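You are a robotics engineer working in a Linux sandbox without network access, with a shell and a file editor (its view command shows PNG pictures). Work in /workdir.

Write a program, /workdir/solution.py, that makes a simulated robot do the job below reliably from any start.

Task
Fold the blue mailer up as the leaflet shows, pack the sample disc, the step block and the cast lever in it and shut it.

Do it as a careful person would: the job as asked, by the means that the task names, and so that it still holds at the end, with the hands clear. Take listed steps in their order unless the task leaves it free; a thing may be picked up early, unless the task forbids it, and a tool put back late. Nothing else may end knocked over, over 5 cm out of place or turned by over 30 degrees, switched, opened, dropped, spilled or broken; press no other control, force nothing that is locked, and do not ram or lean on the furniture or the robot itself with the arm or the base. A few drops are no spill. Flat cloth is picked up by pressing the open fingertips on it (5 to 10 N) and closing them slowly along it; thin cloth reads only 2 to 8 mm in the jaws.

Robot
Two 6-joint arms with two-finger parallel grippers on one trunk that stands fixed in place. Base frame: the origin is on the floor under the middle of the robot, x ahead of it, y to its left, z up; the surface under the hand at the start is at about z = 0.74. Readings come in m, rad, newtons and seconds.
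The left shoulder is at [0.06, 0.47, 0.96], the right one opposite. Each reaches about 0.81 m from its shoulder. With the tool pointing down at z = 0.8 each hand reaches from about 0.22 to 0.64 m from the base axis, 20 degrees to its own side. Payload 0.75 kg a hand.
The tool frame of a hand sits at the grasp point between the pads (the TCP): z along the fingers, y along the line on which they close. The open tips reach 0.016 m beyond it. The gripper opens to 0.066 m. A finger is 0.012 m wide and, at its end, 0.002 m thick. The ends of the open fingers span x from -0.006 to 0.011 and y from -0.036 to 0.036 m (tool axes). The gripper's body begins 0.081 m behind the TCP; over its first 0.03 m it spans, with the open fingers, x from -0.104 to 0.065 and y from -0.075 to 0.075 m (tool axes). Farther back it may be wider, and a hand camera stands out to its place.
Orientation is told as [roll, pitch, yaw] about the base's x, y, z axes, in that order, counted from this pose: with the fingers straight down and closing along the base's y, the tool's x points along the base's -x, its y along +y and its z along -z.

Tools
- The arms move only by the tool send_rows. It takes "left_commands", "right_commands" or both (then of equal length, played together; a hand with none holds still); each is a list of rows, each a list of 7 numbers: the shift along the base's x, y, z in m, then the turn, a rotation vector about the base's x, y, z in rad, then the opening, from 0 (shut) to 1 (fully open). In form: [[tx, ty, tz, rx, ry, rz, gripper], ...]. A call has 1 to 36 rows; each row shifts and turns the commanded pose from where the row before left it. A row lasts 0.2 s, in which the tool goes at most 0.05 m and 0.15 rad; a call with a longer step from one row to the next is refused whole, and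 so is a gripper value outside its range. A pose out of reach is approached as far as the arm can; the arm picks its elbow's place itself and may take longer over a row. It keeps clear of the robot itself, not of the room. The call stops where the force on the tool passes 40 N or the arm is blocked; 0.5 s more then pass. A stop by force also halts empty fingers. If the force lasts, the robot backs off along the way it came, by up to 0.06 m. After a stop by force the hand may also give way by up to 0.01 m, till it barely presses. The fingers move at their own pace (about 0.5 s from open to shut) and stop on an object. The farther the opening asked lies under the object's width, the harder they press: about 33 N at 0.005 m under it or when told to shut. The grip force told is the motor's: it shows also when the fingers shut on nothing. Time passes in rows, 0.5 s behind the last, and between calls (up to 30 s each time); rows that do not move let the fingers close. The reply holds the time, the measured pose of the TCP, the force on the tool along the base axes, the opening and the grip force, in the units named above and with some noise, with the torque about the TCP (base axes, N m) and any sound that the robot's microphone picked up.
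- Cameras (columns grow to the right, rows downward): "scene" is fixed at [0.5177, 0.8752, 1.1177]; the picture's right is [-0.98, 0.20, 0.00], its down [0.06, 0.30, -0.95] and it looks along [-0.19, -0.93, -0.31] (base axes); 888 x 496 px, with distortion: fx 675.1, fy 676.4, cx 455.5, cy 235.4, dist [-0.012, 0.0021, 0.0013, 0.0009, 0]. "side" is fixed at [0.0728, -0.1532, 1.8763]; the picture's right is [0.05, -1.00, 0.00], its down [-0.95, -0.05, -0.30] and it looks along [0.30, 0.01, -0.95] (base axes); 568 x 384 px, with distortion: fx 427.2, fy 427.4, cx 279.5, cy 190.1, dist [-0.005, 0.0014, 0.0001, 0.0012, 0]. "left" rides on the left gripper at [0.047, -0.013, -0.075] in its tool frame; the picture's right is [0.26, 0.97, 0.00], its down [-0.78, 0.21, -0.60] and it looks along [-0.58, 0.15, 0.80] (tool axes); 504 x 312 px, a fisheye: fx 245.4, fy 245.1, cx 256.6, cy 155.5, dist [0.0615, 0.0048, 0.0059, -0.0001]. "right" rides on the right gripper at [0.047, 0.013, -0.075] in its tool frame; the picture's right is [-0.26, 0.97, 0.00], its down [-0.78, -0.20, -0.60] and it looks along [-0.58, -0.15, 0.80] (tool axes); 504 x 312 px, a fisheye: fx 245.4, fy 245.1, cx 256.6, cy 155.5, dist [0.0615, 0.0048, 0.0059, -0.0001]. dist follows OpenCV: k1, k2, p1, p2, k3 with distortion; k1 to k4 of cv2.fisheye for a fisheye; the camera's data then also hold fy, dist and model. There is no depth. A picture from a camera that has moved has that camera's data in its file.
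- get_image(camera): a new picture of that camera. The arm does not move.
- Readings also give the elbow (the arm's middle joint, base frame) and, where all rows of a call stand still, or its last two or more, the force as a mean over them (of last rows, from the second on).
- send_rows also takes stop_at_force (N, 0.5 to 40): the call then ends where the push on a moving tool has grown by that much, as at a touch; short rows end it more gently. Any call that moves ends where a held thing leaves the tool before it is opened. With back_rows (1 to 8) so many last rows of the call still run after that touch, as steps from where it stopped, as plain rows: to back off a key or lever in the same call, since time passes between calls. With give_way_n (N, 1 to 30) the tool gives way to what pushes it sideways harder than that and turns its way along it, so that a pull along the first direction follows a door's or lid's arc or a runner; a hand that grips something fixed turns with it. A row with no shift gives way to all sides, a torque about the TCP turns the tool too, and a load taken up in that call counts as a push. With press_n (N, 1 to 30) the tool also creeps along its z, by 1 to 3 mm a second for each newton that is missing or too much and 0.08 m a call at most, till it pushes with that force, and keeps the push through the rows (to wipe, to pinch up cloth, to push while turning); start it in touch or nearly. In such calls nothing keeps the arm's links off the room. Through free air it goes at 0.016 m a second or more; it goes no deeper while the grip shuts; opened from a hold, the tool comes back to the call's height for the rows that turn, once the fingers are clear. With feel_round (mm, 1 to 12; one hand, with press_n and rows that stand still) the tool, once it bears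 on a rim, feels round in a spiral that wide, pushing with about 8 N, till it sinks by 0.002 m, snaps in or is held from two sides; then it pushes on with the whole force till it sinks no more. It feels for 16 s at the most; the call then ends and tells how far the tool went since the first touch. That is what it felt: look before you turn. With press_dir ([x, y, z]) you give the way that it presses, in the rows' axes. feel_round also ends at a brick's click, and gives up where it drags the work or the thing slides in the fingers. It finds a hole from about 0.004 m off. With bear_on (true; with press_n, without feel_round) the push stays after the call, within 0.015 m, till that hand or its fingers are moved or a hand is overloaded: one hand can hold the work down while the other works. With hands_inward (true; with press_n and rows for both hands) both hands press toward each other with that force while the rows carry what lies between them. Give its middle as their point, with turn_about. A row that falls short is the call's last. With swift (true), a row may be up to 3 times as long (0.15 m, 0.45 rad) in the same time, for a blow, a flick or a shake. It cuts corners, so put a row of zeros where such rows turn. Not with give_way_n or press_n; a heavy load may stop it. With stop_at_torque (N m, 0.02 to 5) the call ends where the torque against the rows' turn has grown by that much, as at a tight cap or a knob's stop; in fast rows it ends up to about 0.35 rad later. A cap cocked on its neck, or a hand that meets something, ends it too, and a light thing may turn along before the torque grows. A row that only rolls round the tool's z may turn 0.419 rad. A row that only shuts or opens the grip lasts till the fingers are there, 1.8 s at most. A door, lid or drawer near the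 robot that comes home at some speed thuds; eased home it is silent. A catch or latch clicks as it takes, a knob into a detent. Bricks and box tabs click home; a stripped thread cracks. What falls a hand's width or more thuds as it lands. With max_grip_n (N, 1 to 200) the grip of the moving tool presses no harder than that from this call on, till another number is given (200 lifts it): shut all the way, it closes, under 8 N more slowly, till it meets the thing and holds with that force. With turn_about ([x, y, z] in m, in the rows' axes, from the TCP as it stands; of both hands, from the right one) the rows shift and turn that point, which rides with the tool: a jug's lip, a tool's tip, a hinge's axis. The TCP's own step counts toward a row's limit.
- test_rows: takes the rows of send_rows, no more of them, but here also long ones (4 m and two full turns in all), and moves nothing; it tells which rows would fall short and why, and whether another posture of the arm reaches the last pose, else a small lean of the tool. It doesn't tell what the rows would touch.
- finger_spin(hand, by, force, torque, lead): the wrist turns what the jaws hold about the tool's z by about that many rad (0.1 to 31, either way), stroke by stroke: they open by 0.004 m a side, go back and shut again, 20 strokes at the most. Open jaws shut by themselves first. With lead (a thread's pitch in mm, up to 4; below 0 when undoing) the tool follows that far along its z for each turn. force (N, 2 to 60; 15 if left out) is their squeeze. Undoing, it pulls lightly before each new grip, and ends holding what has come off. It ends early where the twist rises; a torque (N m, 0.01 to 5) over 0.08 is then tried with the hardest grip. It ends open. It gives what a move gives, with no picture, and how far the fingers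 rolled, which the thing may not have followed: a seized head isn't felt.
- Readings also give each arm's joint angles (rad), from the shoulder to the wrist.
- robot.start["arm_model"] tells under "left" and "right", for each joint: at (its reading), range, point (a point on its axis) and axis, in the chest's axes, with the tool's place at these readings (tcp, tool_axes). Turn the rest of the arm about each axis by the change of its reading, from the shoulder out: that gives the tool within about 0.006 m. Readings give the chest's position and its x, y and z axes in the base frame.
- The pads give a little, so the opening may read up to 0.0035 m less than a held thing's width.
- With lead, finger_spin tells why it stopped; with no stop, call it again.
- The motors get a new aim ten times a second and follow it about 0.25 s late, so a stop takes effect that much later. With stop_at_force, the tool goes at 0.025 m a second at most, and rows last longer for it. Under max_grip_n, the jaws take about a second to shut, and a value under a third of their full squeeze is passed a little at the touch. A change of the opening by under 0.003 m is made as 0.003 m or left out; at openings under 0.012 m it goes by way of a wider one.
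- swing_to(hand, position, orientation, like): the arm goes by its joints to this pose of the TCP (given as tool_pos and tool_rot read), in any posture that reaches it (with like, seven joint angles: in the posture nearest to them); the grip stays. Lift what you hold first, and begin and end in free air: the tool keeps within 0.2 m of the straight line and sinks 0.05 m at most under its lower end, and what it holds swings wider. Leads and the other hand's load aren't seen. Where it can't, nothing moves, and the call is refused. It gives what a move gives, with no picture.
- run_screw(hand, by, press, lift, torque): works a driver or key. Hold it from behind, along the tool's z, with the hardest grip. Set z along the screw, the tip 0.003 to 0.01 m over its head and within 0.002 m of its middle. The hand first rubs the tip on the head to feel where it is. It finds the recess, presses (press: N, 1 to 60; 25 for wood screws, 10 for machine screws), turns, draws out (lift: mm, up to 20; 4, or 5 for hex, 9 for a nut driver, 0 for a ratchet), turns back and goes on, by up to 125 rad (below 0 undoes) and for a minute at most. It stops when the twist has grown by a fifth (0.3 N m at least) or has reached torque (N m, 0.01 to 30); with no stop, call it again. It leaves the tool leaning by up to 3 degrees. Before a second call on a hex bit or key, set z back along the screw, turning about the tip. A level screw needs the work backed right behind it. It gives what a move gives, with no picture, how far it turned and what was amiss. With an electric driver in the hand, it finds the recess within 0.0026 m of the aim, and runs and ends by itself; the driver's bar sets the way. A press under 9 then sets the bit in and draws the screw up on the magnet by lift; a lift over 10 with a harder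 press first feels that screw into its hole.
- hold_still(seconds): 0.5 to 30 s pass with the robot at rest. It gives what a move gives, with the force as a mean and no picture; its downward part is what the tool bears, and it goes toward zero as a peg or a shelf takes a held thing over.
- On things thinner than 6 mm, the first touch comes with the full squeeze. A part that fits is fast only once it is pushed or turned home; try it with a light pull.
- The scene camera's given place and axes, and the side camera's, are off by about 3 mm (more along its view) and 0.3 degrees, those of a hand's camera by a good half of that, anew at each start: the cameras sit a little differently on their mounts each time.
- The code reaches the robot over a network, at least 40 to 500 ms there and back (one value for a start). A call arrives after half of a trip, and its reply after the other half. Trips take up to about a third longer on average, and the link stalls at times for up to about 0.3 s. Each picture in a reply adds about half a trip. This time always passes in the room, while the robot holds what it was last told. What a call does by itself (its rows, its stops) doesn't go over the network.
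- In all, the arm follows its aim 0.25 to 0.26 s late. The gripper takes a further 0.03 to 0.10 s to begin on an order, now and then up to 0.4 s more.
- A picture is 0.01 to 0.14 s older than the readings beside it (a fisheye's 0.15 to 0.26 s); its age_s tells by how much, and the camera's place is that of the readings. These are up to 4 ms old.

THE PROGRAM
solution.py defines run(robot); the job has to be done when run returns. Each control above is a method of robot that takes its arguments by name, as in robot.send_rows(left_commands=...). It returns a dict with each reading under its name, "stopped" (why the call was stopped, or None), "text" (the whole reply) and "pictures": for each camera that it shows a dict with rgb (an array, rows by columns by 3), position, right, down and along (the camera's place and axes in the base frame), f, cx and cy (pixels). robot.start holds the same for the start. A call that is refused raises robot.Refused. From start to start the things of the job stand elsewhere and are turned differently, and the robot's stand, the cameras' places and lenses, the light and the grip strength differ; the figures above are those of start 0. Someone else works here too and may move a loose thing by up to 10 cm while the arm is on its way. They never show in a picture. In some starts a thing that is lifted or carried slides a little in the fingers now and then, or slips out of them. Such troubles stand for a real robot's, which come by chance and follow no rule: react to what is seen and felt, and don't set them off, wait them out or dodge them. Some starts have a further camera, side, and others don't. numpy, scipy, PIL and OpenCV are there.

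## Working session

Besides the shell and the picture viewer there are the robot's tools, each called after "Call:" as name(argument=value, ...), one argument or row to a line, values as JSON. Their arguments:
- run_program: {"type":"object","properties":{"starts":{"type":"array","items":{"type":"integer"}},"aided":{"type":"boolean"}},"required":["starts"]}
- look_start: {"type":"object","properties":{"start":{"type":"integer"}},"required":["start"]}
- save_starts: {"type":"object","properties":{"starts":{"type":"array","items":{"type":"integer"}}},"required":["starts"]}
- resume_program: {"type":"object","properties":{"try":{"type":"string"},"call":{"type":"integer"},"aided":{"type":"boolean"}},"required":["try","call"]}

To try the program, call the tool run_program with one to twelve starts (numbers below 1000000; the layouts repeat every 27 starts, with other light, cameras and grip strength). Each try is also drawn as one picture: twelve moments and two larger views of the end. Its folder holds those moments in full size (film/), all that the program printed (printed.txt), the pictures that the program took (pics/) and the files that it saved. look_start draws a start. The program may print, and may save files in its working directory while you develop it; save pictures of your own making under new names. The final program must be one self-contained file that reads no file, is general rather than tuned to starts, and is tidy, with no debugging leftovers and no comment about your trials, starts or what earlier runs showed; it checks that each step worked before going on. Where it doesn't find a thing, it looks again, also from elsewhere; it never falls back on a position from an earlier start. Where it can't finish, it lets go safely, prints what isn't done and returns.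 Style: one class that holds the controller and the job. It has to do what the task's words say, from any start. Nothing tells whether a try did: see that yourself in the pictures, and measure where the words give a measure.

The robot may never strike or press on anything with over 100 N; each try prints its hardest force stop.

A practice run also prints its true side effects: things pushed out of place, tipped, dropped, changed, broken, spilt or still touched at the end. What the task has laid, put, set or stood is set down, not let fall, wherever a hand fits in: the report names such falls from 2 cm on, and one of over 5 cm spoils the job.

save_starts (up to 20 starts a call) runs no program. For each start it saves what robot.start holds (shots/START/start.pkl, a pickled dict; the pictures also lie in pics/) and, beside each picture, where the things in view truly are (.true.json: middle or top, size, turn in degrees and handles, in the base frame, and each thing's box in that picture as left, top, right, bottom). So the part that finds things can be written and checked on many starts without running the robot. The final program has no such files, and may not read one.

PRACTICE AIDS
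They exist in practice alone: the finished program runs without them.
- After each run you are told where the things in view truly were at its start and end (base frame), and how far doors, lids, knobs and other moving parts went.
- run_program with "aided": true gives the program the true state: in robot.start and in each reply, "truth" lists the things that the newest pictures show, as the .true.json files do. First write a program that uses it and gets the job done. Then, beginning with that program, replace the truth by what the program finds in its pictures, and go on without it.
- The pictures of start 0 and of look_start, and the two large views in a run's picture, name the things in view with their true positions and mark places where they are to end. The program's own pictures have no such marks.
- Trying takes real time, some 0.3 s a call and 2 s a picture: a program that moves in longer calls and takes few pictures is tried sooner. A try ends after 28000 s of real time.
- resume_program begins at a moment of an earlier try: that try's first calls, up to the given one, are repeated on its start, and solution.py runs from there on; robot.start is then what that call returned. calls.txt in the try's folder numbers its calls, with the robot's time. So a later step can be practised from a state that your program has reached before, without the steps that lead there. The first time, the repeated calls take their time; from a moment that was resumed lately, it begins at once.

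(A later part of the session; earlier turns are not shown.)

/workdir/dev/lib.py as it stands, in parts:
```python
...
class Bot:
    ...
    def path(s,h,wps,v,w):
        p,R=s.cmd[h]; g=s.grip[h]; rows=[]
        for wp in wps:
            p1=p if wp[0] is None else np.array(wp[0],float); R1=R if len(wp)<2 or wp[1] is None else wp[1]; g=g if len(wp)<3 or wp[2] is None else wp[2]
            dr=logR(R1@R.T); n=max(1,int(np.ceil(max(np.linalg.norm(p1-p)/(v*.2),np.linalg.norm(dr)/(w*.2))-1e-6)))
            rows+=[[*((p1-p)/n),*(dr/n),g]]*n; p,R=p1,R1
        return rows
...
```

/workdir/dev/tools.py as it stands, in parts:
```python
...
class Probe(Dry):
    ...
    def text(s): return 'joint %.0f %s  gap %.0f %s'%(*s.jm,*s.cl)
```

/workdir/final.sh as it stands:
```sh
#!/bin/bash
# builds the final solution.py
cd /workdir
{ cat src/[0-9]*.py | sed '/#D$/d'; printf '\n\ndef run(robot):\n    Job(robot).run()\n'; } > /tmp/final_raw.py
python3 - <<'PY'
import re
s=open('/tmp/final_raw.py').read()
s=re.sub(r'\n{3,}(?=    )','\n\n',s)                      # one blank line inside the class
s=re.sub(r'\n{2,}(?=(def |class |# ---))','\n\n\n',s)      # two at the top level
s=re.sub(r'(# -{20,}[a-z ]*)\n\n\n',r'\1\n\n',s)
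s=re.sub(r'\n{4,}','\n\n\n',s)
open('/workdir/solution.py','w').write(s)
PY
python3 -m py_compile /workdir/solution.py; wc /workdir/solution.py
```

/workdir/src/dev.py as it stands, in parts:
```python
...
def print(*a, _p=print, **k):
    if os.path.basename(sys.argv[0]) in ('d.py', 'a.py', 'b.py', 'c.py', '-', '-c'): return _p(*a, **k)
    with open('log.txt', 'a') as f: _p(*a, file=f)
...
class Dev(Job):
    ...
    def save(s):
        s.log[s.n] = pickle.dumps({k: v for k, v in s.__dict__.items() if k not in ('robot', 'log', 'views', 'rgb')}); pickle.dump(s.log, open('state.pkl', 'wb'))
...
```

View /tmp/sheet.png

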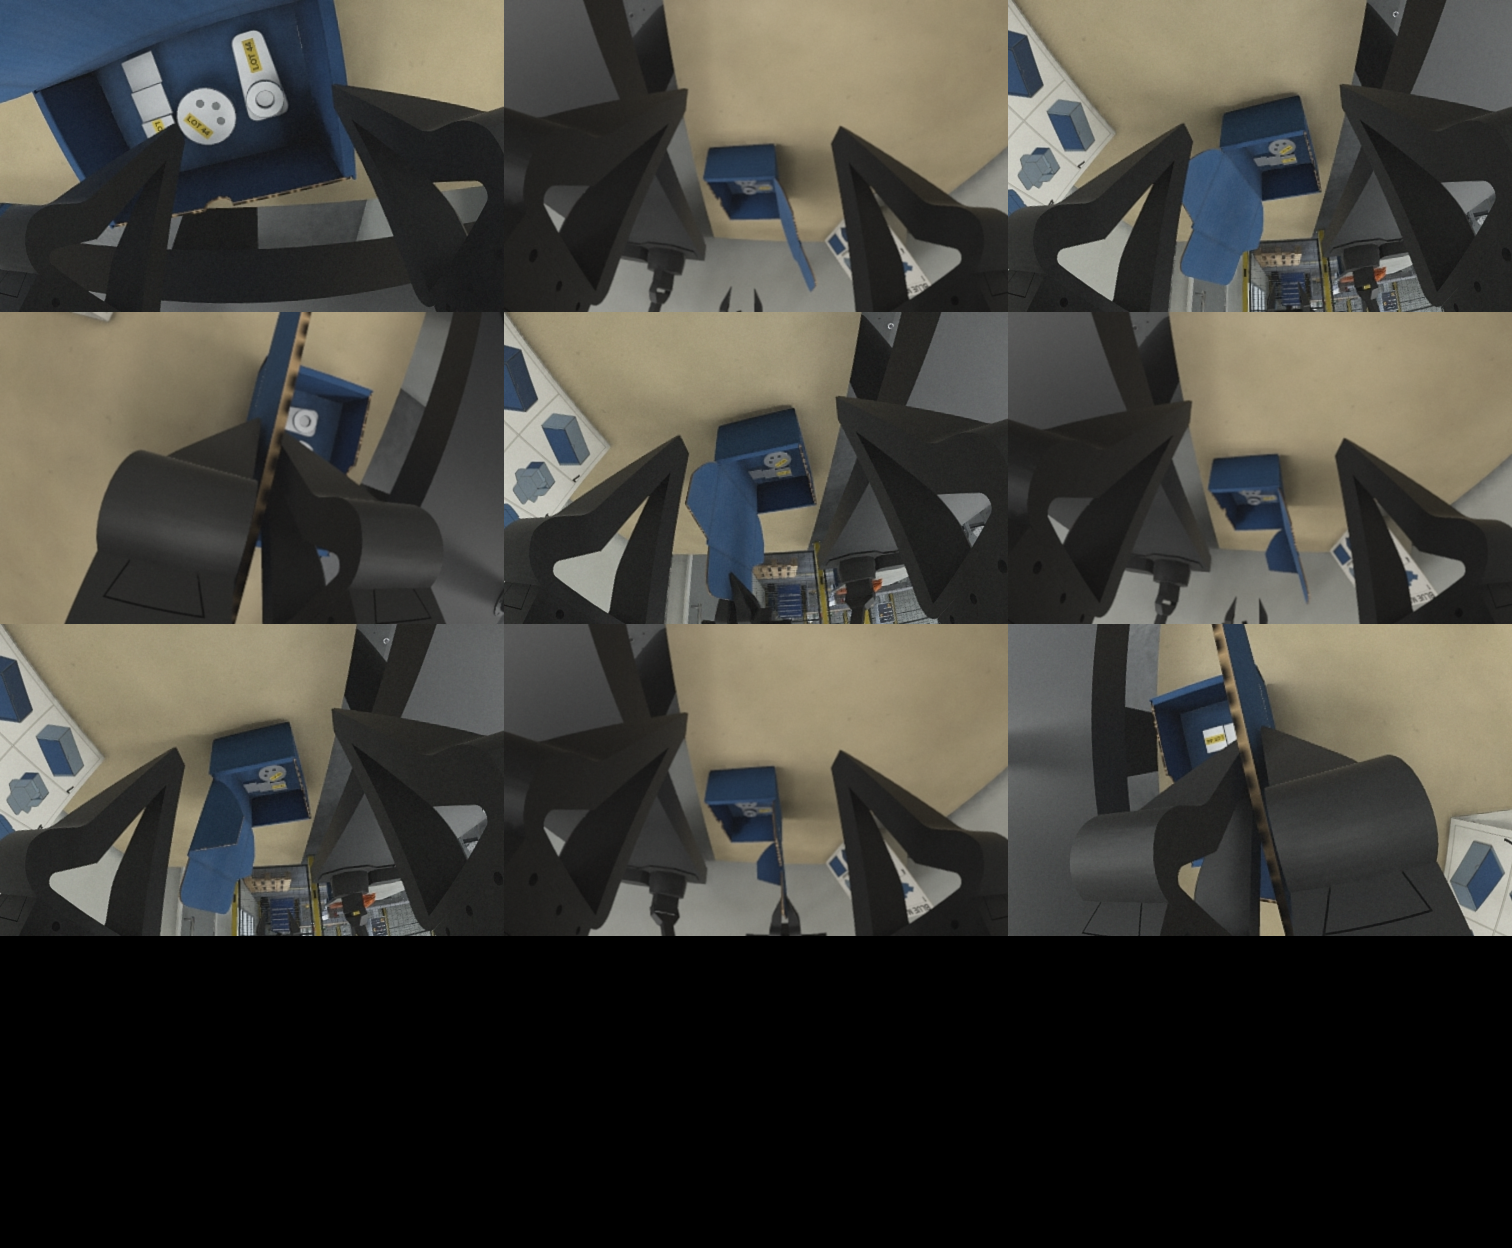

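Call:
run_program(
  starts=[1010,1011,1012,1013,1014,1015],
)

```text
start 1010: the program ran to its end; ended at 1185 s after 641 calls; force stops 0; side effects: none; picture: runs/112_start1010/film.png
truly, at the start (base frame, m): blue mailer middle [0.297, 0.047, 0.741], turned -89.0 degrees; sample disc middle [0.441, 0.199, 0.748], turned 125.0 degrees; blue mailer inside top [0.301, 0.047, 0.743], turned -89.0 degrees; step block middle [0.38, 0.359, 0.748], turned 95.0 degrees; cast lever middle [0.411, -0.307, 0.748], turned -168.0 degrees; blue mailer left back ear middle [0.391, 0.171, 0.741], turned to 0.0 degrees (shut 90.0, open 0.0); blue mailer left wall top middle [0.295, 0.218, 0.742], turned to 0.0 degrees (shut 90.0, open 0.0); blue mailer left inner wall middle [0.295, 0.255, 0.742], turned to 0.0 degrees (shut 90.0, open 0.0); blue mailer left outer wall middle [0.296, 0.18, 0.741], turned to 0.0 degrees (shut 90.0, open 0.0); blue mailer left lid wing middle [0.487, 0.162, 0.742], turned to -0.0 degrees (shut 90.0, open 0.0); blue mailer right outer wall middle [0.299, -0.086, 0.741], turned to -0.0 degrees (shut 90.0, open 0.0); blue mailer right wall top middle [0.3, -0.124, 0.741], turned to 0.0 degrees (shut 90.0, open 0.0); blue mailer right front ear middle [0.204, -0.077, 0.741], turned to -0.0 degrees (shut 90.0, open 0.0); blue mailer right inner wall middle [0.3, -0.161, 0.741], turned to 0.0 degrees (shut 90.0, open 0.0); blue mailer right back ear middle [0.394, -0.074, 0.741], turned to 0.0 degrees (shut 90.0, open 0.0); blue mailer back wall middle [0.394, 0.048, 0.741], turned to 0.0 degrees (shut 90.0, open 0.0)
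truly, at the end (base frame, m): blue mailer middle [0.336, -0.049, 0.741], turned -74.0 degrees; sample disc middle [0.324, -0.052, 0.751], turned 121.0 degrees; blue mailer inside top [0.34, -0.048, 0.743], turned -74.0 degrees; step block middle [0.332, 0.0, 0.751], turned -165.0 degrees; cast lever middle [0.36, -0.091, 0.751], turned 18.0 degrees; blue mailer right wall top middle [0.362, -0.141, 0.811], turned to 80.1 degrees (shut 90.0, open 0.0); blue mailer right outer wall middle [0.362, -0.144, 0.776], turned to 89.7 degrees (shut 90.0, open 0.0); blue mailer right inner wall middle [0.361, -0.137, 0.778], turned to 99.2 degrees (shut 90.0, open 0.0); blue mailer right lid wing middle [0.359, -0.13, 0.783], turned to 96.7 degrees (shut 90.0, open 0.0); blue mailer right back ear middle [0.394, -0.132, 0.774], turned to 89.6 degrees (shut 90.0, open 0.0); blue mailer lid middle [0.336, -0.049, 0.808], turned to 91.1 degrees (shut 90.0, open 0.0); blue mailer front wall middle [0.276, -0.065, 0.776], turned to 89.3 degrees (shut 90.0, open 0.0); blue mailer tuck flap middle [0.279, -0.065, 0.775], turned to 88.5 degrees (shut 90.0, open 0.0); blue mailer left wall top middle [0.31, 0.043, 0.811], turned to 80.1 degrees (shut 90.0, open 0.0); blue mailer left back ear middle [0.342, 0.052, 0.774], turned to 89.6 degrees (shut 90.0, open 0.0); blue mailer left outer wall middle [0.31, 0.046, 0.776], turned to 89.7 degrees (shut 90.0, open 0.0)
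truly, parts that move: blue mailer left back ear turns from 90 (shut) to 0 (open) degrees: 0 at the start, -76.8 to 152.7 on the way, 89.6 at the end; blue mailer left wall top turns from 90 (shut) to 0 (open) degrees: 0 at the start, -0.1 to 98.7 on the way, 80.1 at the end; blue mailer left inner wall turns from 90 (shut) to 0 (open) degrees: 0 at the start, -0.1 to 111.3 on the way, 99.2 at the end; blue mailer left outer wall turns from 90 (shut) to 0 (open) degrees: 0 at the start, 0 to 90.3 on the way, 89.7 at the end; blue mailer left lid wing turns from 90 (shut) to 0 (open) degrees: -0 at the start, -0.1 to 169.7 on the way, 96.5 at the end; blue mailer right outer wall turns from 90 (shut) to 0 (open) degrees: -0 at the start, -0 to 90.3 on the way, 89.7 at the end; blue mailer right wall top turns from 90 (shut) to 0 (open) degrees: 0 at the start, 0 to 98.2 on the way, 80.1 at the end; blue mailer right front ear turns from 90 (shut) to 0 (open) degrees: -0 at the start, -74.3 to 158.9 on the way, 89.6 at the end

start 1011: the program ran to its end; ended at 1302 s after 705 calls; force stops 0; side effects: none; picture: runs/112_start1011/film.png
truly, at the start (base frame, m): blue mailer middle [0.312, 0.064, 0.741], turned -72.0 degrees; sample disc middle [0.397, 0.265, 0.748], turned -144.0 degrees; blue mailer inside top [0.316, 0.065, 0.743], turned -72.0 degrees; step block middle [0.437, 0.393, 0.748], turned -16.0 degrees; cast lever middle [0.442, -0.198, 0.748], turned 37.0 degrees; blue mailer right front ear middle [0.261, -0.083, 0.741], turned to -0.0 degrees (shut 90.0, open 0.0); blue mailer left lid wing middle [0.458, 0.231, 0.741], turned to 0.0 degrees (shut 90.0, open 0.0); blue mailer right outer wall middle [0.354, -0.063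, 0.741], turned to 0.0 degrees (shut 90.0, open 0.0); blue mailer left back ear middle [0.363, 0.21, 0.741], turned to 0.0 degrees (shut 90.0, open 0.0); blue mailer front wall middle [0.221, 0.033, 0.741], turned to 0.0 degrees (shut 90.0, open 0.0); blue mailer right wall top middle [0.366, -0.098, 0.741], turned to 0.0 degrees (shut 90.0, open 0.0); blue mailer left inner wall middle [0.246, 0.261, 0.741], turned to 0.0 degrees (shut 90.0, open 0.0); blue mailer right inner wall middle [0.378, -0.134, 0.741], turned to 0.0 degrees (shut 90.0, open 0.0); blue mailer left wall top middle [0.258, 0.226, 0.741], turned to 0.0 degrees (shut 90.0, open 0.0); blue mailer right back ear middle [0.441, -0.023, 0.741], turned to 0.0 degrees (shut 90.0, open 0.0); blue mailer left outer wall middle [0.27, 0.19, 0.741], turned to 0.0 degrees (shut 90.0, open 0.0)
truly, at the end (base frame, m): blue mailer middle [0.335, -0.051, 0.741], turned -74.0 degrees; sample disc middle [0.327, -0.056, 0.751], turned 5.0 degrees; blue mailer inside top [0.339, -0.05, 0.743], turned -74.0 degrees; step block middle [0.332, -0.007, 0.751], turned -164.0 degrees; cast lever middle [0.356, -0.099, 0.751], turned -164.0 degrees; blue mailer right wall top middle [0.362, -0.143, 0.811], turned to 81.4 degrees (shut 90.0, open 0.0); blue mailer right front ear middle [0.329, -0.152, 0.775], turned to 89.6 degrees (shut 90.0, open 0.0); blue mailer right outer wall middle [0.363, -0.146, 0.776], turned to 89.7 degrees (shut 90.0, open 0.0); blue mailer right inner wall middle [0.361, -0.139, 0.778], turned to 98.0 degrees (shut 90.0, open 0.0); blue mailer right lid wing middle [0.359, -0.132, 0.783], turned to 97.1 degrees (shut 90.0, open 0.0); blue mailer right back ear middle [0.394, -0.133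, 0.774], turned to 89.6 degrees (shut 90.0, open 0.0); blue mailer lid middle [0.335, -0.051, 0.808], turned to 91.1 degrees (shut 90.0, open 0.0); blue mailer front wall middle [0.275, -0.069, 0.776], turned to 89.3 degrees (shut 90.0, open 0.0); blue mailer tuck flap middle [0.278, -0.068, 0.775], turned to 88.5 degrees (shut 90.0, open 0.0); blue mailer left wall top middle [0.308, 0.04, 0.811], turned to 79.1 degrees (shut 90.0, open 0.0); leaflet middle [0.652, -0.304, 0.873], turned -94.0 degrees
truly, parts that move: blue mailer right front ear turns from 90 (shut) to 0 (open) degrees: -0 at the start, -71.8 to 151.5 on the way, 89.6 at the end; blue mailer left lid wing turns from 90 (shut) to 0 (open) degrees: 0 at the start, 0 to 168.6 on the way, 97.3 at the end; blue mailer right outer wall turns from 90 (shut) to 0 (open) degrees: 0 at the start, 0 to 90.3 on the way, 89.7 at the end; blue mailer left back ear turns from 90 (shut) to 0 (open) degrees: 0 at the start, -77.2 to 154 on the way, 89.6 at the end; blue mailer front wall turns from 90 (shut) to 0 (open) degrees: 0 at the start, 0 to 159.2 on the way, 89.3 at the end; blue mailer right wall top turns from 90 (shut) to 0 (open) degrees: 0 at the start, 0 to 98.5 on the way, 81.4 at the end; blue mailer left inner wall turns from 90 (shut) to 0 (open) degrees: 0 at the start, -0.1 to 111.5 on the way, 100.2 at the end; blue mailer right inner wall turns from 90 (shut) to 0 (open) degrees: 0 at the start, -0.1 to 106.3 on the way, 98 at the end

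start 1012: the program ran to its end; ended at 1189 s after 650 calls; force stops 0; side effects: none; picture: runs/112_start1012/film.png
truly, at the start (base frame, m): blue mailer middle [0.323, -0.026, 0.741], turned -121.0 degrees; sample disc middle [0.466, 0.293, 0.748], turned -141.0 degrees; blue mailer inside top [0.327, -0.028, 0.743], turned -121.0 degrees; step block middle [0.353, 0.368, 0.748], turned -38.0 degrees; cast lever middle [0.485, -0.358, 0.748], turned 131.0 degrees; blue mailer right back ear middle [0.342, -0.179, 0.741], turned to 0.0 degrees (shut 90.0, open 0.0); blue mailer right lid wing middle [0.43, -0.22, 0.741], turned to 0.0 degrees (shut 90.0, open 0.0); blue mailer back wall middle [0.406, -0.075, 0.741], turned to -0.0 degrees (shut 90.0, open 0.0); blue mailer lid middle [0.487, -0.123, 0.741], turned to -0.0 degrees (shut 90.0, open 0.0); blue mailer right outer wall middle [0.256, -0.14, 0.741], turned to 0.0 degrees (shut 90.0, open 0.0); blue mailer right wall top middle [0.236, -0.173, 0.741], turned to 0.0 degrees (shut 90.0, open 0.0); blue mailer right inner wall middle [0.217, -0.205, 0.741], turned to 0.0 degrees (shut 90.0, open 0.0); blue mailer left front ear middle [0.304, 0.128, 0.741], turned to -0.0 degrees (shut 90.0, open 0.0); blue mailer left inner wall middle [0.429, 0.154, 0.741], turned to 0.0 degrees (shut 90.0, open 0.0); blue mailer tuck flap middle [0.565, -0.169, 0.741], turned to -0.0 degrees (shut 90.0, open 0.0); blue mailer left wall top middle [0.41, 0.121, 0.741], turned to 0.0 degrees (shut 90.0, open 0.0)
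truly, at the end (base frame, m): blue mailer middle [0.335, -0.05, 0.741], turned -77.0 degrees; sample disc middle [0.321, -0.052, 0.751], turned -129.0 degrees; blue mailer inside top [0.338, -0.049, 0.743], turned -77.0 degrees; step block middle [0.333, -0.003, 0.751], turned -167.0 degrees; cast lever middle [0.355, -0.098, 0.751], turned -166.0 degrees; blue mailer right wall top middle [0.356, -0.143, 0.811], turned to 80.6 degrees (shut 90.0, open 0.0); blue mailer right front ear middle [0.323, -0.151, 0.775], turned to 89.6 degrees (shut 90.0, open 0.0); blue mailer right outer wall middle [0.357, -0.146, 0.776], turned to 89.7 degrees (shut 90.0, open 0.0); blue mailer right inner wall middle [0.356, -0.139, 0.778], turned to 98.8 degrees (shut 90.0, open 0.0); blue mailer right lid wing middle [0.355, -0.132, 0.783], turned to 96.1 degrees (shut 90.0, open 0.0); blue mailer right back ear middle [0.389, -0.135, 0.774], turned to 89.6 degrees (shut 90.0, open 0.0); blue mailer lid middle [0.335, -0.05, 0.808], turned to 91.1 degrees (shut 90.0, open 0.0); blue mailer left wall top middle [0.313, 0.042, 0.811], turned to 80.7 degrees (shut 90.0, open 0.0); blue mailer front wall middle [0.274, -0.065, 0.776], turned to 89.3 degrees (shut 90.0, open 0.0); blue mailer tuck flap middle [0.277, -0.064, 0.775], turned to 88.5 degrees (shut 90.0, open 0.0); blue mailer left back ear middle [0.345, 0.05, 0.774], turned to 89.6 degrees (shut 90.0, open 0.0)
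truly, parts that move: blue mailer right back ear turns from 90 (shut) to 0 (open) degrees: 0 at the start, -76.8 to 151.4 on the way, 89.6 at the end; blue mailer right lid wing turns from 90 (shut) to 0 (open) degrees: 0 at the start, 0 to 166.5 on the way, 96.1 at the end; blue mailer back wall turns from 90 (shut) to 0 (open) degrees: -0 at the start, -0 to 161.8 on the way, 91.1 at the end; blue mailer lid turns from 90 (shut) to 0 (open) degrees: -0 at the start, -45.8 to 91.1 on the way, 91.1 at the end; blue mailer right outer wall turns from 90 (shut) to 0 (open) degrees: 0 at the start, 0 to 90.3 on the way, 89.7 at the end; blue mailer right wall top turns from 90 (shut) to 0 (open) degrees: 0 at the start, 0 to 98.6 on the way, 80.6 at the end; blue mailer right inner wall turns from 90 (shut) to 0 (open) degrees: 0 at the start, -0.1 to 110.1 on the way, 98.8 at the end; blue mailer left front ear turns from 90 (shut) to 0 (open) degrees: -0 at the start, -69.9 to 158.3 on the way, 89.6 at the end

start 1013: the program ran to its end; ended at 1239 s after 656 calls; force stops 0; side effects: none; picture: runs/112_start1013/film.png
truly, at the start (base frame, m): blue mailer middle [0.286, 0.089, 0.741], turned -104.0 degrees; sample disc middle [0.622, 0.296, 0.748], turned 176.0 degrees; blue mailer inside top [0.29, 0.089, 0.743], turned -104.0 degrees; step block middle [0.437, 0.291, 0.748], turned 121.0 degrees; cast lever middle [0.496, -0.226, 0.748], turned 48.0 degrees; blue mailer left inner wall middle [0.336, 0.292, 0.741], turned to 0.0 degrees (shut 90.0, open 0.0); blue mailer left wall top middle [0.327, 0.255, 0.741], turned to 0.0 degrees (shut 90.0, open 0.0); blue mailer right back ear middle [0.349, -0.052, 0.741], turned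 to 0.0 degrees (shut 90.0, open 0.0); blue mailer left back ear middle [0.407, 0.186, 0.741], turned to 0.0 degrees (shut 90.0, open 0.0); blue mailer left outer wall middle [0.318, 0.219, 0.741], turned to 0.0 degrees (shut 90.0, open 0.0); blue mailer right outer wall middle [0.254, -0.04, 0.741], turned to 0.0 degrees (shut 90.0, open 0.0); blue mailer right lid wing middle [0.445, -0.066, 0.741], turned to 0.0 degrees (shut 90.0, open 0.0); blue mailer right wall top middle [0.245, -0.076, 0.741], turned to 0.0 degrees (shut 90.0, open 0.0); blue mailer back wall middle [0.379, 0.067, 0.741], turned to -0.0 degrees (shut 90.0, open 0.0); blue mailer right inner wall middle [0.236, -0.113, 0.741], turned to 0.0 degrees (shut 90.0, open 0.0); blue mailer left lid wing middle [0.498, 0.154, 0.741], turned to 0.0 degrees (shut 90.0, open 0.0)
truly, at the end (base frame, m): blue mailer middle [0.333, -0.059, 0.741], turned -76.0 degrees; sample disc middle [0.322, -0.062, 0.751], turned 70.0 degrees; blue mailer inside top [0.337, -0.058, 0.743], turned -76.0 degrees; step block middle [0.333, -0.011, 0.751], turned -165.0 degrees; cast lever middle [0.353, -0.107, 0.751], turned 13.0 degrees; blue mailer right wall top middle [0.356, -0.152, 0.811], turned to 81.0 degrees (shut 90.0, open 0.0); blue mailer right outer wall middle [0.356, -0.155, 0.776], turned to 89.7 degrees (shut 90.0, open 0.0); blue mailer right inner wall middle [0.355, -0.148, 0.778], turned to 98.4 degrees (shut 90.0, open 0.0); blue mailer right lid wing middle [0.354, -0.141, 0.783], turned to 96.6 degrees (shut 90.0, open 0.0); blue mailer right back ear middle [0.388, -0.144, 0.774], turned to 89.6 degrees (shut 90.0, open 0.0); blue mailer lid middle [0.333, -0.059, 0.808], turned to 91.1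 degrees (shut 90.0, open 0.0); blue mailer front wall middle [0.273, -0.074, 0.776], turned to 89.3 degrees (shut 90.0, open 0.0); blue mailer tuck flap middle [0.276, -0.073, 0.775], turned to 88.5 degrees (shut 90.0, open 0.0); blue mailer left wall top middle [0.31, 0.033, 0.811], turned to 80.7 degrees (shut 90.0, open 0.0); blue mailer left back ear middle [0.343, 0.041, 0.774], turned to 89.6 degrees (shut 90.0, open 0.0); blue mailer left outer wall middle [0.31, 0.036, 0.776], turned to 89.7 degrees (shut 90.0, open 0.0)
truly, parts that move: blue mailer left inner wall turns from 90 (shut) to 0 (open) degrees: 0 at the start, -0.1 to 111.4 on the way, 98.6 at the end; blue mailer left wall top turns from 90 (shut) to 0 (open) degrees: 0 at the start, -0.1 to 98.4 on the way, 80.7 at the end; blue mailer right back ear turns from 90 (shut) to 0 (open) degrees: 0 at the start, -76.3 to 152.6 on the way, 89.6 at the end; blue mailer left back ear turns from 90 (shut) to 0 (open) degrees: 0 at the start, -76.3 to 150.2 on the way, 89.6 at the end; blue mailer left outer wall turns from 90 (shut) to 0 (open) degrees: 0 at the start, 0 to 90.3 on the way, 89.7 at the end; blue mailer right outer wall turns from 90 (shut) to 0 (open) degrees: 0 at the start, 0 to 90.3 on the way, 89.7 at the end; blue mailer right lid wing turns from 90 (shut) to 0 (open) degrees: 0 at the start, 0 to 167.7 on the way, 96.6 at the end; blue mailer right wall top turns from 90 (shut) to 0 (open) degrees: 0 at the start, 0 to 98.2 on the way, 81 at the end

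start 1014: the program ran to its end; ended at 1169 s after 622 calls; force stops 0; side effects: none; picture: runs/112_start1014/film.png
truly, at the start (base frame, m): blue mailer middle [0.305, 0.068, 0.741], turned -83.0 degrees; sample disc middle [0.418, 0.257, 0.748], turned -85.0 degrees; blue mailer inside top [0.309, 0.069, 0.743], turned -83.0 degrees; step block middle [0.345, 0.446, 0.748], turned 37.0 degrees; cast lever middle [0.445, -0.285, 0.748], turned -106.0 degrees; blue mailer left back ear middle [0.384, 0.202, 0.741], turned to 0.0 degrees (shut 90.0, open 0.0); blue mailer left lid wing middle [0.48, 0.204, 0.741], turned to 0.0 degrees (shut 90.0, open 0.0); blue mailer left inner wall middle [0.279, 0.274, 0.741], turned to 0.0 degrees (shut 90.0, open 0.0); blue mailer left wall top middle [0.284, 0.238, 0.741], turned to 0.0 degrees (shut 90.0, open 0.0); blue mailer left outer wall middle [0.288, 0.2, 0.741], turned to 0.0 degrees (shut 90.0, open 0.0); blue mailer back wall middle [0.401, 0.08, 0.741], turned to -0.0 degrees (shut 90.0, open 0.0); blue mailer lid middle [0.494, 0.092, 0.741], turned to -0.0 degrees (shut 90.0, open 0.0); blue mailer right outer wall middle [0.322, -0.064, 0.741], turned to 0.0 degrees (shut 90.0, open 0.0); blue mailer right front ear middle [0.227, -0.066, 0.741], turned to -0.0 degrees (shut 90.0, open 0.0); blue mailer right wall top middle [0.327, -0.101, 0.741], turned to 0.0 degrees (shut 90.0, open 0.0); blue mailer left front ear middle [0.196, 0.178, 0.741], turned to -0.0 degrees (shut 90.0, open 0.0)
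truly, at the end (base frame, m): blue mailer middle [0.326, -0.058, 0.741], turned -76.0 degrees; sample disc middle [0.31, -0.061, 0.751], turned -147.0 degrees; blue mailer inside top [0.33, -0.057, 0.743], turned -76.0 degrees; step block middle [0.32, -0.011, 0.751], turned -164.0 degrees; blue mailer right wall top middle [0.35, -0.15, 0.811], turned to 81.6 degrees (shut 90.0, open 0.0); blue mailer right front ear middle [0.316, -0.159, 0.775], turned to 89.6 degrees (shut 90.0, open 0.0); blue mailer right outer wall middle [0.35, -0.153, 0.776], turned to 89.7 degrees (shut 90.0, open 0.0); blue mailer right inner wall middle [0.349, -0.146, 0.778], turned to 97.7 degrees (shut 90.0, open 0.0); blue mailer right lid wing middle [0.348, -0.139, 0.783], turned to 96.6 degrees (shut 90.0, open 0.0); blue mailer right back ear middle [0.382, -0.142, 0.774], turned to 89.6 degrees (shut 90.0, open 0.0); blue mailer lid middle [0.326, -0.058, 0.808], turned to 91.1 degrees (shut 90.0, open 0.0); blue mailer front wall middle [0.266, -0.073, 0.776], turned to 89.3 degrees (shut 90.0, open 0.0); blue mailer tuck flap middle [0.269, -0.073, 0.775], turned to 88.5 degrees (shut 90.0, open 0.0); blue mailer left wall top middle [0.302, 0.034, 0.811], turned to 81.4 degrees (shut 90.0, open 0.0); blue mailer back wall middle [0.385, -0.043, 0.776], turned to 91.1 degrees (shut 90.0, open 0.0); blue mailer left back ear middle [0.334, 0.042, 0.774], turned to 89.6 degrees (shut 90.0, open 0.0)
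truly, parts that move: blue mailer left back ear turns from 90 (shut) to 0 (open) degrees: 0 at the start, -77.5 to 150 on the way, 89.6 at the end; blue mailer left lid wing turns from 90 (shut) to 0 (open) degrees: 0 at the start, 0 to 171.3 on the way, 98.1 at the end; blue mailer left inner wall turns from 90 (shut) to 0 (open) degrees: 0 at the start, -0.1 to 110.4 on the way, 98 at the end; blue mailer left wall top turns from 90 (shut) to 0 (open) degrees: 0 at the start, 0 to 98.5 on the way, 81.4 at the end; blue mailer left outer wall turns from 90 (shut) to 0 (open) degrees: 0 at the start, 0 to 90.3 on the way, 89.7 at the end; blue mailer back wall turns from 90 (shut) to 0 (open) degrees: -0 at the start, -0.1 to 162 on the way, 91.1 at the end; blue mailer lid turns from 90 (shut) to 0 (open) degrees: -0 at the start, -47.3 to 91.1 on the way, 91.1 at the end; blue mailer right outer wall turns from 90 (shut) to 0 (open) degrees: 0 at the start, 0 to 90.3 on the way, 89.7 at the end

start 1015: the program ran to its end; ended at 1340 s after 706 calls; force stops 1, the hardest at 40 N; side effects: none; picture: runs/112_start1015/film.png
truly, at the start (base frame, m): blue mailer middle [0.243, -0.062, 0.741], turned -113.0 degrees; sample disc middle [0.628, 0.065, 0.748], turned -33.0 degrees; blue mailer inside top [0.247, -0.064, 0.743], turned -113.0 degrees; step block middle [0.402, 0.178, 0.748], turned -54.0 degrees; cast lever middle [0.428, -0.344, 0.748], turned 134.0 degrees; blue mailer left wall top middle [0.309, 0.095, 0.741], turned to 0.0 degrees (shut 90.0, open 0.0); blue mailer left inner wall middle [0.323, 0.13, 0.741], turned to 0.0 degrees (shut 90.0, open 0.0); blue mailer left outer wall middle [0.294, 0.06, 0.741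], turned to 0.0 degrees (shut 90.0, open 0.0); blue mailer left back ear middle [0.378, 0.014, 0.741], turned to 0.0 degrees (shut 90.0, open 0.0); blue mailer right lid wing middle [0.376, -0.24, 0.741], turned to 0.0 degrees (shut 90.0, open 0.0); blue mailer left front ear middle [0.203, 0.087, 0.741], turned to -0.0 degrees (shut 90.0, open 0.0); blue mailer right back ear middle [0.284, -0.212, 0.741], turned to 0.0 degrees (shut 90.0, open 0.0); blue mailer lid middle [0.419, -0.136, 0.741], turned to -0.0 degrees (shut 90.0, open 0.0); blue mailer back wall middle [0.332, -0.099, 0.741], turned to -0.0 degrees (shut 90.0, open 0.0); blue mailer left lid wing middle [0.463, -0.032, 0.741], turned to 0.0 degrees (shut 90.0, open 0.0); blue mailer tuck flap middle [0.503, -0.17, 0.741], turned to -0.0 degrees (shut 90.0, open 0.0)
truly, at the end (base frame, m): blue mailer middle [0.324, -0.052, 0.741], turned -76.0 degrees; sample disc middle [0.314, -0.057, 0.751], turned 30.0 degrees; blue mailer inside top [0.328, -0.051, 0.743], turned -76.0 degrees; blue mailer right wall top middle [0.346, -0.145, 0.811], turned to 82.2 degrees (shut 90.0, open 0.0); blue mailer right outer wall middle [0.347, -0.148, 0.776], turned to 89.7 degrees (shut 90.0, open 0.0); blue mailer right inner wall middle [0.346, -0.141, 0.777], turned to 97.1 degrees (shut 90.0, open 0.0); blue mailer right lid wing middle [0.345, -0.134, 0.783], turned to 96.6 degrees (shut 90.0, open 0.0); blue mailer right back ear middle [0.379, -0.137, 0.774], turned to 89.6 degrees (shut 90.0, open 0.0); blue mailer lid middle [0.324, -0.052, 0.808], turned to 91.2 degrees (shut 90.0, open 0.0); blue mailer left wall top middle [0.302, 0.04, 0.811], turned to 81.1 degrees (shut 90.0, open 0.0); blue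 mailer front wall middle [0.264, -0.067, 0.776], turned to 89.3 degrees (shut 90.0, open 0.0); blue mailer tuck flap middle [0.267, -0.066, 0.775], turned to 88.5 degrees (shut 90.0, open 0.0); blue mailer left back ear middle [0.334, 0.048, 0.774], turned to 89.6 degrees (shut 90.0, open 0.0); blue mailer left outer wall middle [0.301, 0.044, 0.776], turned to 89.7 degrees (shut 90.0, open 0.0); blue mailer left inner wall middle [0.303, 0.037, 0.778], turned to 98.2 degrees (shut 90.0, open 0.0); leaflet middle [0.641, -0.453, 0.873], turned -106.0 degrees
truly, parts that move: blue mailer left wall top turns from 90 (shut) to 0 (open) degrees: 0 at the start, 0 to 98.5 on the way, 81.1 at the end; blue mailer left inner wall turns from 90 (shut) to 0 (open) degrees: 0 at the start, -0.1 to 111.8 on the way, 98.2 at the end; blue mailer left outer wall turns from 90 (shut) to 0 (open) degrees: 0 at the start, 0 to 90.3 on the way, 89.7 at the end; blue mailer left back ear turns from 90 (shut) to 0 (open) degrees: 0 at the start, -76.7 to 152.9 on the way, 89.6 at the end; blue mailer right lid wing turns from 90 (shut) to 0 (open) degrees: 0 at the start, 0 to 167.3 on the way, 96.6 at the end; blue mailer left front ear turns from 90 (shut) to 0 (open) degrees: -0 at the start, -75.9 to 160.5 on the way, 89.6 at the end; blue mailer right back ear turns from 90 (shut) to 0 (open) degrees: 0 at the start, -76.7 to 157.2 on the way, 89.6 at the end; blue mailer lid turns from 90 (shut) to 0 (open) degrees: -0 at the start, -46.7 to 91.3 on the way, 91.2 at the end
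raising the front wall: stopped in row 6 (left hand): the force on the tool passed its limit at 40 N (the readings are from after the stop); the commanded pose is now the measured one
```

```bash
cd /workdir && cat > dev/inside.py <<'EOF'
import sys, glob, os
from PIL import Image, ImageDraw
ims=[]
for run in sys.argv[1:]:
    fs=sorted(glob.glob(f'runs/{run}/pics/*.png'), key=lambda f:int(os.path.basename(f).split('_')[0]))
    num=[int(os.path.basename(f).split('_')[0]) for f in fs]
    lone=[f for f,n in zip(fs,num) if n-1 not in num and n+1 not in num and 'right' in f]
    im=Image.open(lone[-1]).convert('RGB'); ImageDraw.Draw(im).text((5,5),run+' '+os.path.basename(lone[-1]),fill=(255,255,0)); ims.append(im)
n=len(ims); c=min(3,n); W=Image.new('RGB',(504*c,312*((n+c-1)//c)))
for i,m in enumerate(ims): W.paste(m,(504*(i%c),312*(i//c)))
W.save('/tmp/sheet.png')
EOF
python3 dev/inside.py 112_start1014 112_start1015 112_start1013; grep -n -i "stop" runs/112_start1015/calls.txt | cut -c1-200| head; sed -n 1,3p runs/112_start1015/calls.txt | cut -c1-200
```

```text
1 4.6 s send_rows
2 5.6 s send_rows
3 6.6 s send_rows
```

View /tmp/sheet.png

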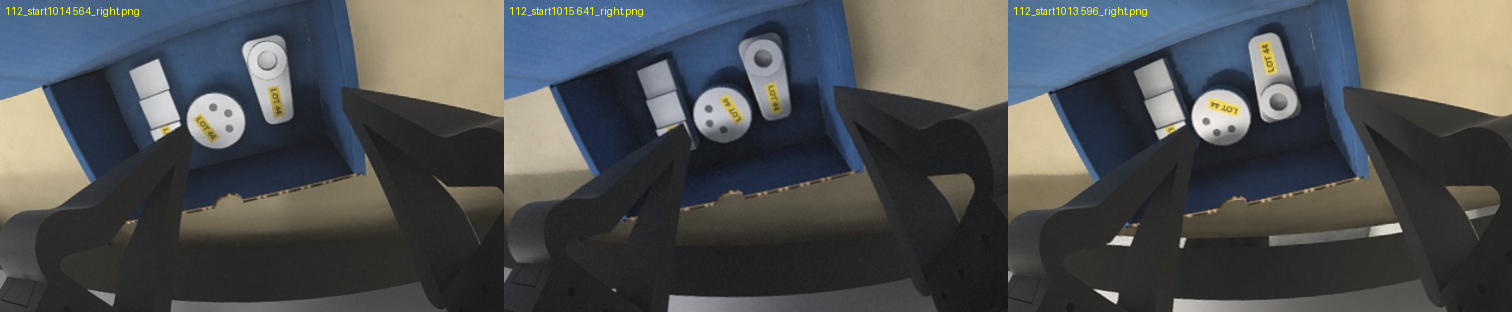

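```bash
cd /workdir; sed -n 100,260p runs/112_start1015/calls.txt | awk '{printf "%s:%s:%s ", $1,$2,substr($4,1,4)}' ; echo; ls runs/112_start1015/pics | grep scene.png | tr '\n' ' '; sed -n '/def place_blank/,$p' src/40_steps.py
```

```text
100:180.7:send 101:182.1:send 102:183.5:send 103:184.4:send 104:185.4:send 105:186.4:send 106:187.4:send 107:188.4:send 108:190.2:send 109:191.5:send 110:196.3:send 111:197.2:send 112:198.2:send 113:198.4:get_ 114:198.8:get_ 115:199.2:get_ 116:204.1:send 117:205.2:send 118:206.2:send 119:207.5:send 120:214.0:send 121:216.1:send 122:219.7:send 123:220.7:send 124:221.6:send 125:221.9:get_ 126:222.3:get_ 127:222.7:get_ 128:227.5:send 129:228.4:send 130:229.5:send 131:231.1:send 132:236.2:send 133:238.2:send 134:241.9:send 135:242.8:send 136:243.8:send 137:244.1:get_ 138:244.4:get_ 139:244.8:get_ 140:249.5:send 141:250.5:send 142:251.4:send 143:252.4:send 144:253.8:send 145:258.7:send 146:260.7:send 147:264.6:send 148:265.6:send 149:266.5:send 150:266.8:get_ 151:267.1:get_ 152:267.5:get_ 153:272.5:send 154:273.4:send 155:274.4:send 156:275.4:send 157:277.0:send 158:280.2:send 159:282.4:send 160:286.0:send 161:287.1:send 162:288.1:send 163:288.3:get_ 164:288.7:get_ 165:289.1:get_ 166:294.8:send 167:295.7:send 168:296.7:send 169:297.8:send 170:298.7:send 171:299.7:send 172:300.6:send 173:301.6:send 174:303.2:send 175:304.6:send 176:304.8:get_ 177:305.3:get_ 178:305.7:get_ 179:307.8:send 180:309.2:send 181:314.4:send 182:315.4:send 183:316.3:send 184:317.3:send 185:318.3:send 186:319.3:send 187:320.3:send 188:322.1:send 189:324.1:send 190:325.6:send 191:327.0:send 192:328.8:send 193:333.7:send 194:334.7:send 195:335.7:send 196:336.9:send 197:337.1:get_ 198:337.5:get_ 199:337.9:get_ 200:339.7:send 201:340.6:send 202:341.6:send 203:341.9:get_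 204:342.3:get_ 205:342.7:get_ 206:348.4:send 207:349.3:send 208:350.3:send 209:351.3:send 210:352.2:send 211:353.2:send 212:354.1:send 213:355.1:send 214:356.1:send 215:357.5:send 216:358.8:send 217:359.1:get_ 218:359.4:get_ 219:359.8:get_ 220:361.9:send 221:363.3:send 222:368.6:send 223:369.6:send 224:370.5:send 225:371.5:send 226:372.4:send 227:373.4:send 228:374.4:send 229:376.1:send 230:379.9:send 231:381.5:send 232:382.9:send 233:387.5:send 234:388.4:send 235:388.6:get_ 236:389.0:get_ 237:389.4:get_ 238:395.4:send 239:396.4:send 240:397.8:send 241:400.4:send 242:403.4:send 243:404.4:send 244:423.1:hold 245:426.1:send 246:427.2:send 247:429.2:send 248:434.5:send 249:435.5:send 250:436.5:send 251:436.7:get_ 252:437.1:get_ 253:437.5:get_ 254:439.5:send 255:440.5:send 256:441.5:send 257:442.5:send 258:446.5:send 259:447.4:send 260:448.5:send 
000_scene.png 007_scene.png 051_scene.png 140_scene.png 153_scene.png 166_scene.png 180_scene.png 194_scene.png 208_scene.png 230_scene.png 236_scene.png 250_scene.png 269_scene.png 286_scene.png 329_scene.png 337_scene.png 349_scene.png 365_scene.png 379_scene.png 391_scene.png 401_scene.png 415_scene.png 423_scene.png 442_scene.png 463_scene.png 475_scene.png 485_scene.png 500_scene.png 517_scene.png 539_scene.png 554_scene.png 587_scene.png 619_scene.png 648_scene.png 656_scene.png 669_scene.png 679_scene.png 693_scene.png 700_scene.png 716_scene.png 746_scene.png     def place_blank(self):
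        """Turn the blank's lid to the left, where both hands reach its front and back walls."""
        x, y, yaw = STATIONS["walls"]
        self.look_at_blank()
        for _ in range(9):
            self.box["yaw"] = wrap(self.box["yaw"], yaw - 60)
            rest = yaw - self.box["yaw"]
            if abs(rest) < 5 and np.hypot(x - self.box["x"], y - self.box["y"]) < 14:
                return
            most = 62 if self.box["x"] > 305 and abs(self.box["y"] - 50) < 120 else 28
            if abs(rest) > 36:
                self.drag(330, 80, self.box["yaw"] + np.clip(rest - 24 * np.sign(rest), -most, most))
            else:
                self.drag(x, y, yaw)
        raise Trouble("the blank could not be slid into place")
```

```bash
cd /workdir && cat > solution.py <<'EOF'
def run(robot):
    s = robot.start
    for k in ("t", "left_tool_pos", "left_contact_force", "right_tool_pos", "right_contact_force", "stopped"):
        print(k, s.get(k))
EOF
```

```text
(no output)
```

Call:
resume_program(
  try="112_start1015",
  call=191,
  aided=true,
)

```text
start 1015: the program ran to its end; ended at 327 s after 0 calls; force stops 1, the hardest at 40 N; side effects: none; picture: runs/113_start1015/film.png
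truly, at the start (base frame, m): blue mailer middle [0.243, -0.062, 0.741], turned -113.0 degrees; sample disc middle [0.628, 0.065, 0.748], turned -33.0 degrees; blue mailer inside top [0.247, -0.064, 0.743], turned -113.0 degrees; step block middle [0.402, 0.178, 0.748], turned -54.0 degrees; cast lever middle [0.428, -0.344, 0.748], turned 134.0 degrees; blue mailer left wall top middle [0.309, 0.095, 0.741], turned to 0.0 degrees (shut 90.0, open 0.0); blue mailer left inner wall middle [0.323, 0.13, 0.741], turned to 0.0 degrees (shut 90.0, open 0.0); blue mailer left outer wall middle [0.294, 0.06, 0.741], turned to 0.0 degrees (shut 90.0, open 0.0); blue mailer left back ear middle [0.378, 0.014, 0.741], turned to 0.0 degrees (shut 90.0, open 0.0); blue mailer right lid wing middle [0.376, -0.24, 0.741], turned to 0.0 degrees (shut 90.0, open 0.0); blue mailer left front ear middle [0.203, 0.087, 0.741], turned to -0.0 degrees (shut 90.0, open 0.0); blue mailer right back ear middle [0.284, -0.212, 0.741], turned to 0.0 degrees (shut 90.0, open 0.0); blue mailer lid middle [0.419, -0.136, 0.741], turned to -0.0 degrees (shut 90.0, open 0.0); blue mailer back wall middle [0.332, -0.099, 0.741], turned to -0.0 degrees (shut 90.0, open 0.0); blue mailer left lid wing middle [0.463, -0.032, 0.741], turned to 0.0 degrees (shut 90.0, open 0.0); blue mailer tuck flap middle [0.503, -0.17, 0.741], turned to -0.0 degrees (shut 90.0, open 0.0)
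truly, at the end (base frame, m): blue mailer middle [0.377, 0.052, 0.742], turned -8.0 degrees; sample disc middle [0.327, 0.438, 0.748], turned 150.0 degrees; blue mailer inside top [0.377, 0.056, 0.743], turned -8.0 degrees; step block middle [0.427, 0.436, 0.748], turned 1.0 degrees; cast lever middle [0.424, -0.44, 0.748], turned 3.0 degrees; blue mailer back wall middle [0.39, 0.147, 0.742], turned to 0.0 degrees (shut 90.0, open 0.0); blue mailer front wall middle [0.363, -0.043, 0.742], turned to 0.3 degrees (shut 90.0, open 0.0); blue mailer left front ear middle [0.242, -0.025, 0.742], turned to 0.2 degrees (shut 90.0, open 0.0); blue mailer left back ear middle [0.268, 0.163, 0.742], turned to 0.1 degrees (shut 90.0, open 0.0); blue mailer left outer wall middle [0.245, 0.07, 0.741], turned to -0.0 degrees (shut 90.0, open 0.0); blue mailer lid middle [0.403, 0.24, 0.742], turned to -0.0 degrees (shut 90.0, open 0.0); blue mailer left wall top middle [0.207, 0.076, 0.742], turned to 0.2 degrees (shut 90.0, open 0.0); blue mailer right back ear middle [0.511, 0.129, 0.742], turned to 0.4 degrees (shut 90.0, open 0.0); blue mailer right outer wall middle [0.508, 0.033, 0.742], turned to 0.1 degrees (shut 90.0, open 0.0); blue mailer left lid wing middle [0.292, 0.257, 0.742], turned to 0.1 degrees (shut 90.0, open 0.0); blue mailer right front ear middle [0.485, -0.059, 0.742], turned to 0.4 degrees (shut 90.0, open 0.0)
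truly, parts that move: blue mailer left wall top turns from 90 (shut) to 0 (open) degrees: 0 at the start, 0 to 0.3 on the way, 0.2 at the end; blue mailer left inner wall turns from 90 (shut) to 0 (open) degrees: 0 at the start, 0 to 0 on the way, -0 at the end; blue mailer left outer wall turns from 90 (shut) to 0 (open) degrees: 0 at the start, 0 to 0 on the way, -0 at the end; blue mailer left back ear turns from 90 (shut) to 0 (open) degrees: 0 at the start, 0 to 0.1 on the way, 0.1 at the end; blue mailer right lid wing turns from 90 (shut) to 0 (open) degrees: 0 at the start, 0 to 0.2 on the way, 0.2 at the end; blue mailer left front ear turns from 90 (shut) to 0 (open) degrees: -0 at the start, -0 to 0.2 on the way, 0.2 at the end; blue mailer right back ear turns from 90 (shut) to 0 (open) degrees: 0 at the start, 0 to 0.4 on the way, 0.4 at the end; blue mailer lid turns from 90 (shut) to 0 (open) degrees: -0 at the start, -0.1 to -0 on the way, -0 at the end
t 327.0
left_tool_pos [0.3513, 0.1018, 0.7826]
left_contact_force [2.1, -1.9, -3.4]
right_tool_pos [0.314, -0.0785, 0.8052]
right_contact_force [2.2, 1.8, -2.6]
stopped None
```

Call:
resume_program(
  try="112_start1015",
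  call=192,
  aided=true,
)

```text
start 1015: the program ran to its end; ended at 329 s after 0 calls; force stops 0; side effects: none; picture: runs/114_start1015/film.png
truly, at the start (base frame, m): blue mailer middle [0.243, -0.062, 0.741], turned -113.0 degrees; sample disc middle [0.628, 0.065, 0.748], turned -33.0 degrees; blue mailer inside top [0.247, -0.064, 0.743], turned -113.0 degrees; step block middle [0.402, 0.178, 0.748], turned -54.0 degrees; cast lever middle [0.428, -0.344, 0.748], turned 134.0 degrees; blue mailer left wall top middle [0.309, 0.095, 0.741], turned to 0.0 degrees (shut 90.0, open 0.0); blue mailer left inner wall middle [0.323, 0.13, 0.741], turned to 0.0 degrees (shut 90.0, open 0.0); blue mailer left outer wall middle [0.294, 0.06, 0.741], turned to 0.0 degrees (shut 90.0, open 0.0); blue mailer left back ear middle [0.378, 0.014, 0.741], turned to 0.0 degrees (shut 90.0, open 0.0); blue mailer right lid wing middle [0.376, -0.24, 0.741], turned to 0.0 degrees (shut 90.0, open 0.0); blue mailer left front ear middle [0.203, 0.087, 0.741], turned to -0.0 degrees (shut 90.0, open 0.0); blue mailer right back ear middle [0.284, -0.212, 0.741], turned to 0.0 degrees (shut 90.0, open 0.0); blue mailer lid middle [0.419, -0.136, 0.741], turned to -0.0 degrees (shut 90.0, open 0.0); blue mailer back wall middle [0.332, -0.099, 0.741], turned to -0.0 degrees (shut 90.0, open 0.0); blue mailer left lid wing middle [0.463, -0.032, 0.741], turned to 0.0 degrees (shut 90.0, open 0.0); blue mailer tuck flap middle [0.503, -0.17, 0.741], turned to -0.0 degrees (shut 90.0, open 0.0)
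truly, at the end (base frame, m): blue mailer middle [0.377, 0.052, 0.742], turned -8.0 degrees; sample disc middle [0.327, 0.438, 0.748], turned 150.0 degrees; blue mailer inside top [0.377, 0.056, 0.743], turned -8.0 degrees; step block middle [0.427, 0.436, 0.748], turned 1.0 degrees; cast lever middle [0.424, -0.44, 0.748], turned 3.0 degrees; blue mailer front wall middle [0.363, -0.043, 0.742], turned to 0.3 degrees (shut 90.0, open 0.0); blue mailer back wall middle [0.39, 0.147, 0.742], turned to 0.0 degrees (shut 90.0, open 0.0); blue mailer left front ear middle [0.242, -0.025, 0.742], turned to 0.2 degrees (shut 90.0, open 0.0); blue mailer left back ear middle [0.268, 0.163, 0.742], turned to 0.1 degrees (shut 90.0, open 0.0); blue mailer left outer wall middle [0.245, 0.07, 0.741], turned to -0.0 degrees (shut 90.0, open 0.0); blue mailer lid middle [0.403, 0.24, 0.742], turned to -0.0 degrees (shut 90.0, open 0.0); blue mailer left wall top middle [0.207, 0.076, 0.742], turned to 0.2 degrees (shut 90.0, open 0.0); blue mailer right back ear middle [0.511, 0.129, 0.742], turned to 0.4 degrees (shut 90.0, open 0.0); blue mailer right outer wall middle [0.508, 0.033, 0.742], turned to 0.1 degrees (shut 90.0, open 0.0); blue mailer right front ear middle [0.485, -0.059, 0.742], turned to 0.4 degrees (shut 90.0, open 0.0); blue mailer left lid wing middle [0.292, 0.257, 0.742], turned to 0.1 degrees (shut 90.0, open 0.0)
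truly, parts that move: blue mailer left wall top turns from 90 (shut) to 0 (open) degrees: 0 at the start, 0 to 0.2 on the way, 0.2 at the end; blue mailer left inner wall turns from 90 (shut) to 0 (open) degrees: 0 at the start, 0 to 0 on the way, 0 at the end; blue mailer left outer wall turns from 90 (shut) to 0 (open) degrees: 0 at the start, 0 to 0 on the way, -0 at the end; blue mailer left back ear turns from 90 (shut) to 0 (open) degrees: 0 at the start, 0 to 0.1 on the way, 0.1 at the end; blue mailer right lid wing turns from 90 (shut) to 0 (open) degrees: 0 at the start, 0 to 0 on the way, 0 at the end; blue mailer left front ear turns from 90 (shut) to 0 (open) degrees: -0 at the start, -0 to 0.2 on the way, 0.2 at the end; blue mailer right back ear turns from 90 (shut) to 0 (open) degrees: 0 at the start, 0 to 0.4 on the way, 0.4 at the end; blue mailer lid turns from 90 (shut) to 0 (open) degrees: -0 at the start, -0 to -0 on the way, -0 at the end
t 328.8
left_tool_pos [0.353, 0.1004, 0.8747]
left_contact_force [0.3, -0.3, -3.2]
right_tool_pos [0.3149, -0.0823, 0.875]
right_contact_force [0.3, -0.3, -2.5]
stopped None
```

```bash
cd /workdir && ./final.sh && cmp solution.py /tmp/final_v2.py && echo restored
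```

```text
 1581  9827 80805 /workdir/solution.py
restored
```

```bash
cd /workdir && cat > solution.py <<'EOF'
def run(robot):
    s = robot.start
    for k in ("t", "left_tool_pos", "left_contact_force", "right_tool_pos", "right_contact_force", "stopped"):
        print(k, s.get(k))
    for _ in range(2):
        s = robot.hold_still(seconds=0.5)
        print(s["left_contact_force"], s["right_contact_force"])
EOF
```

```text
(no output)
```

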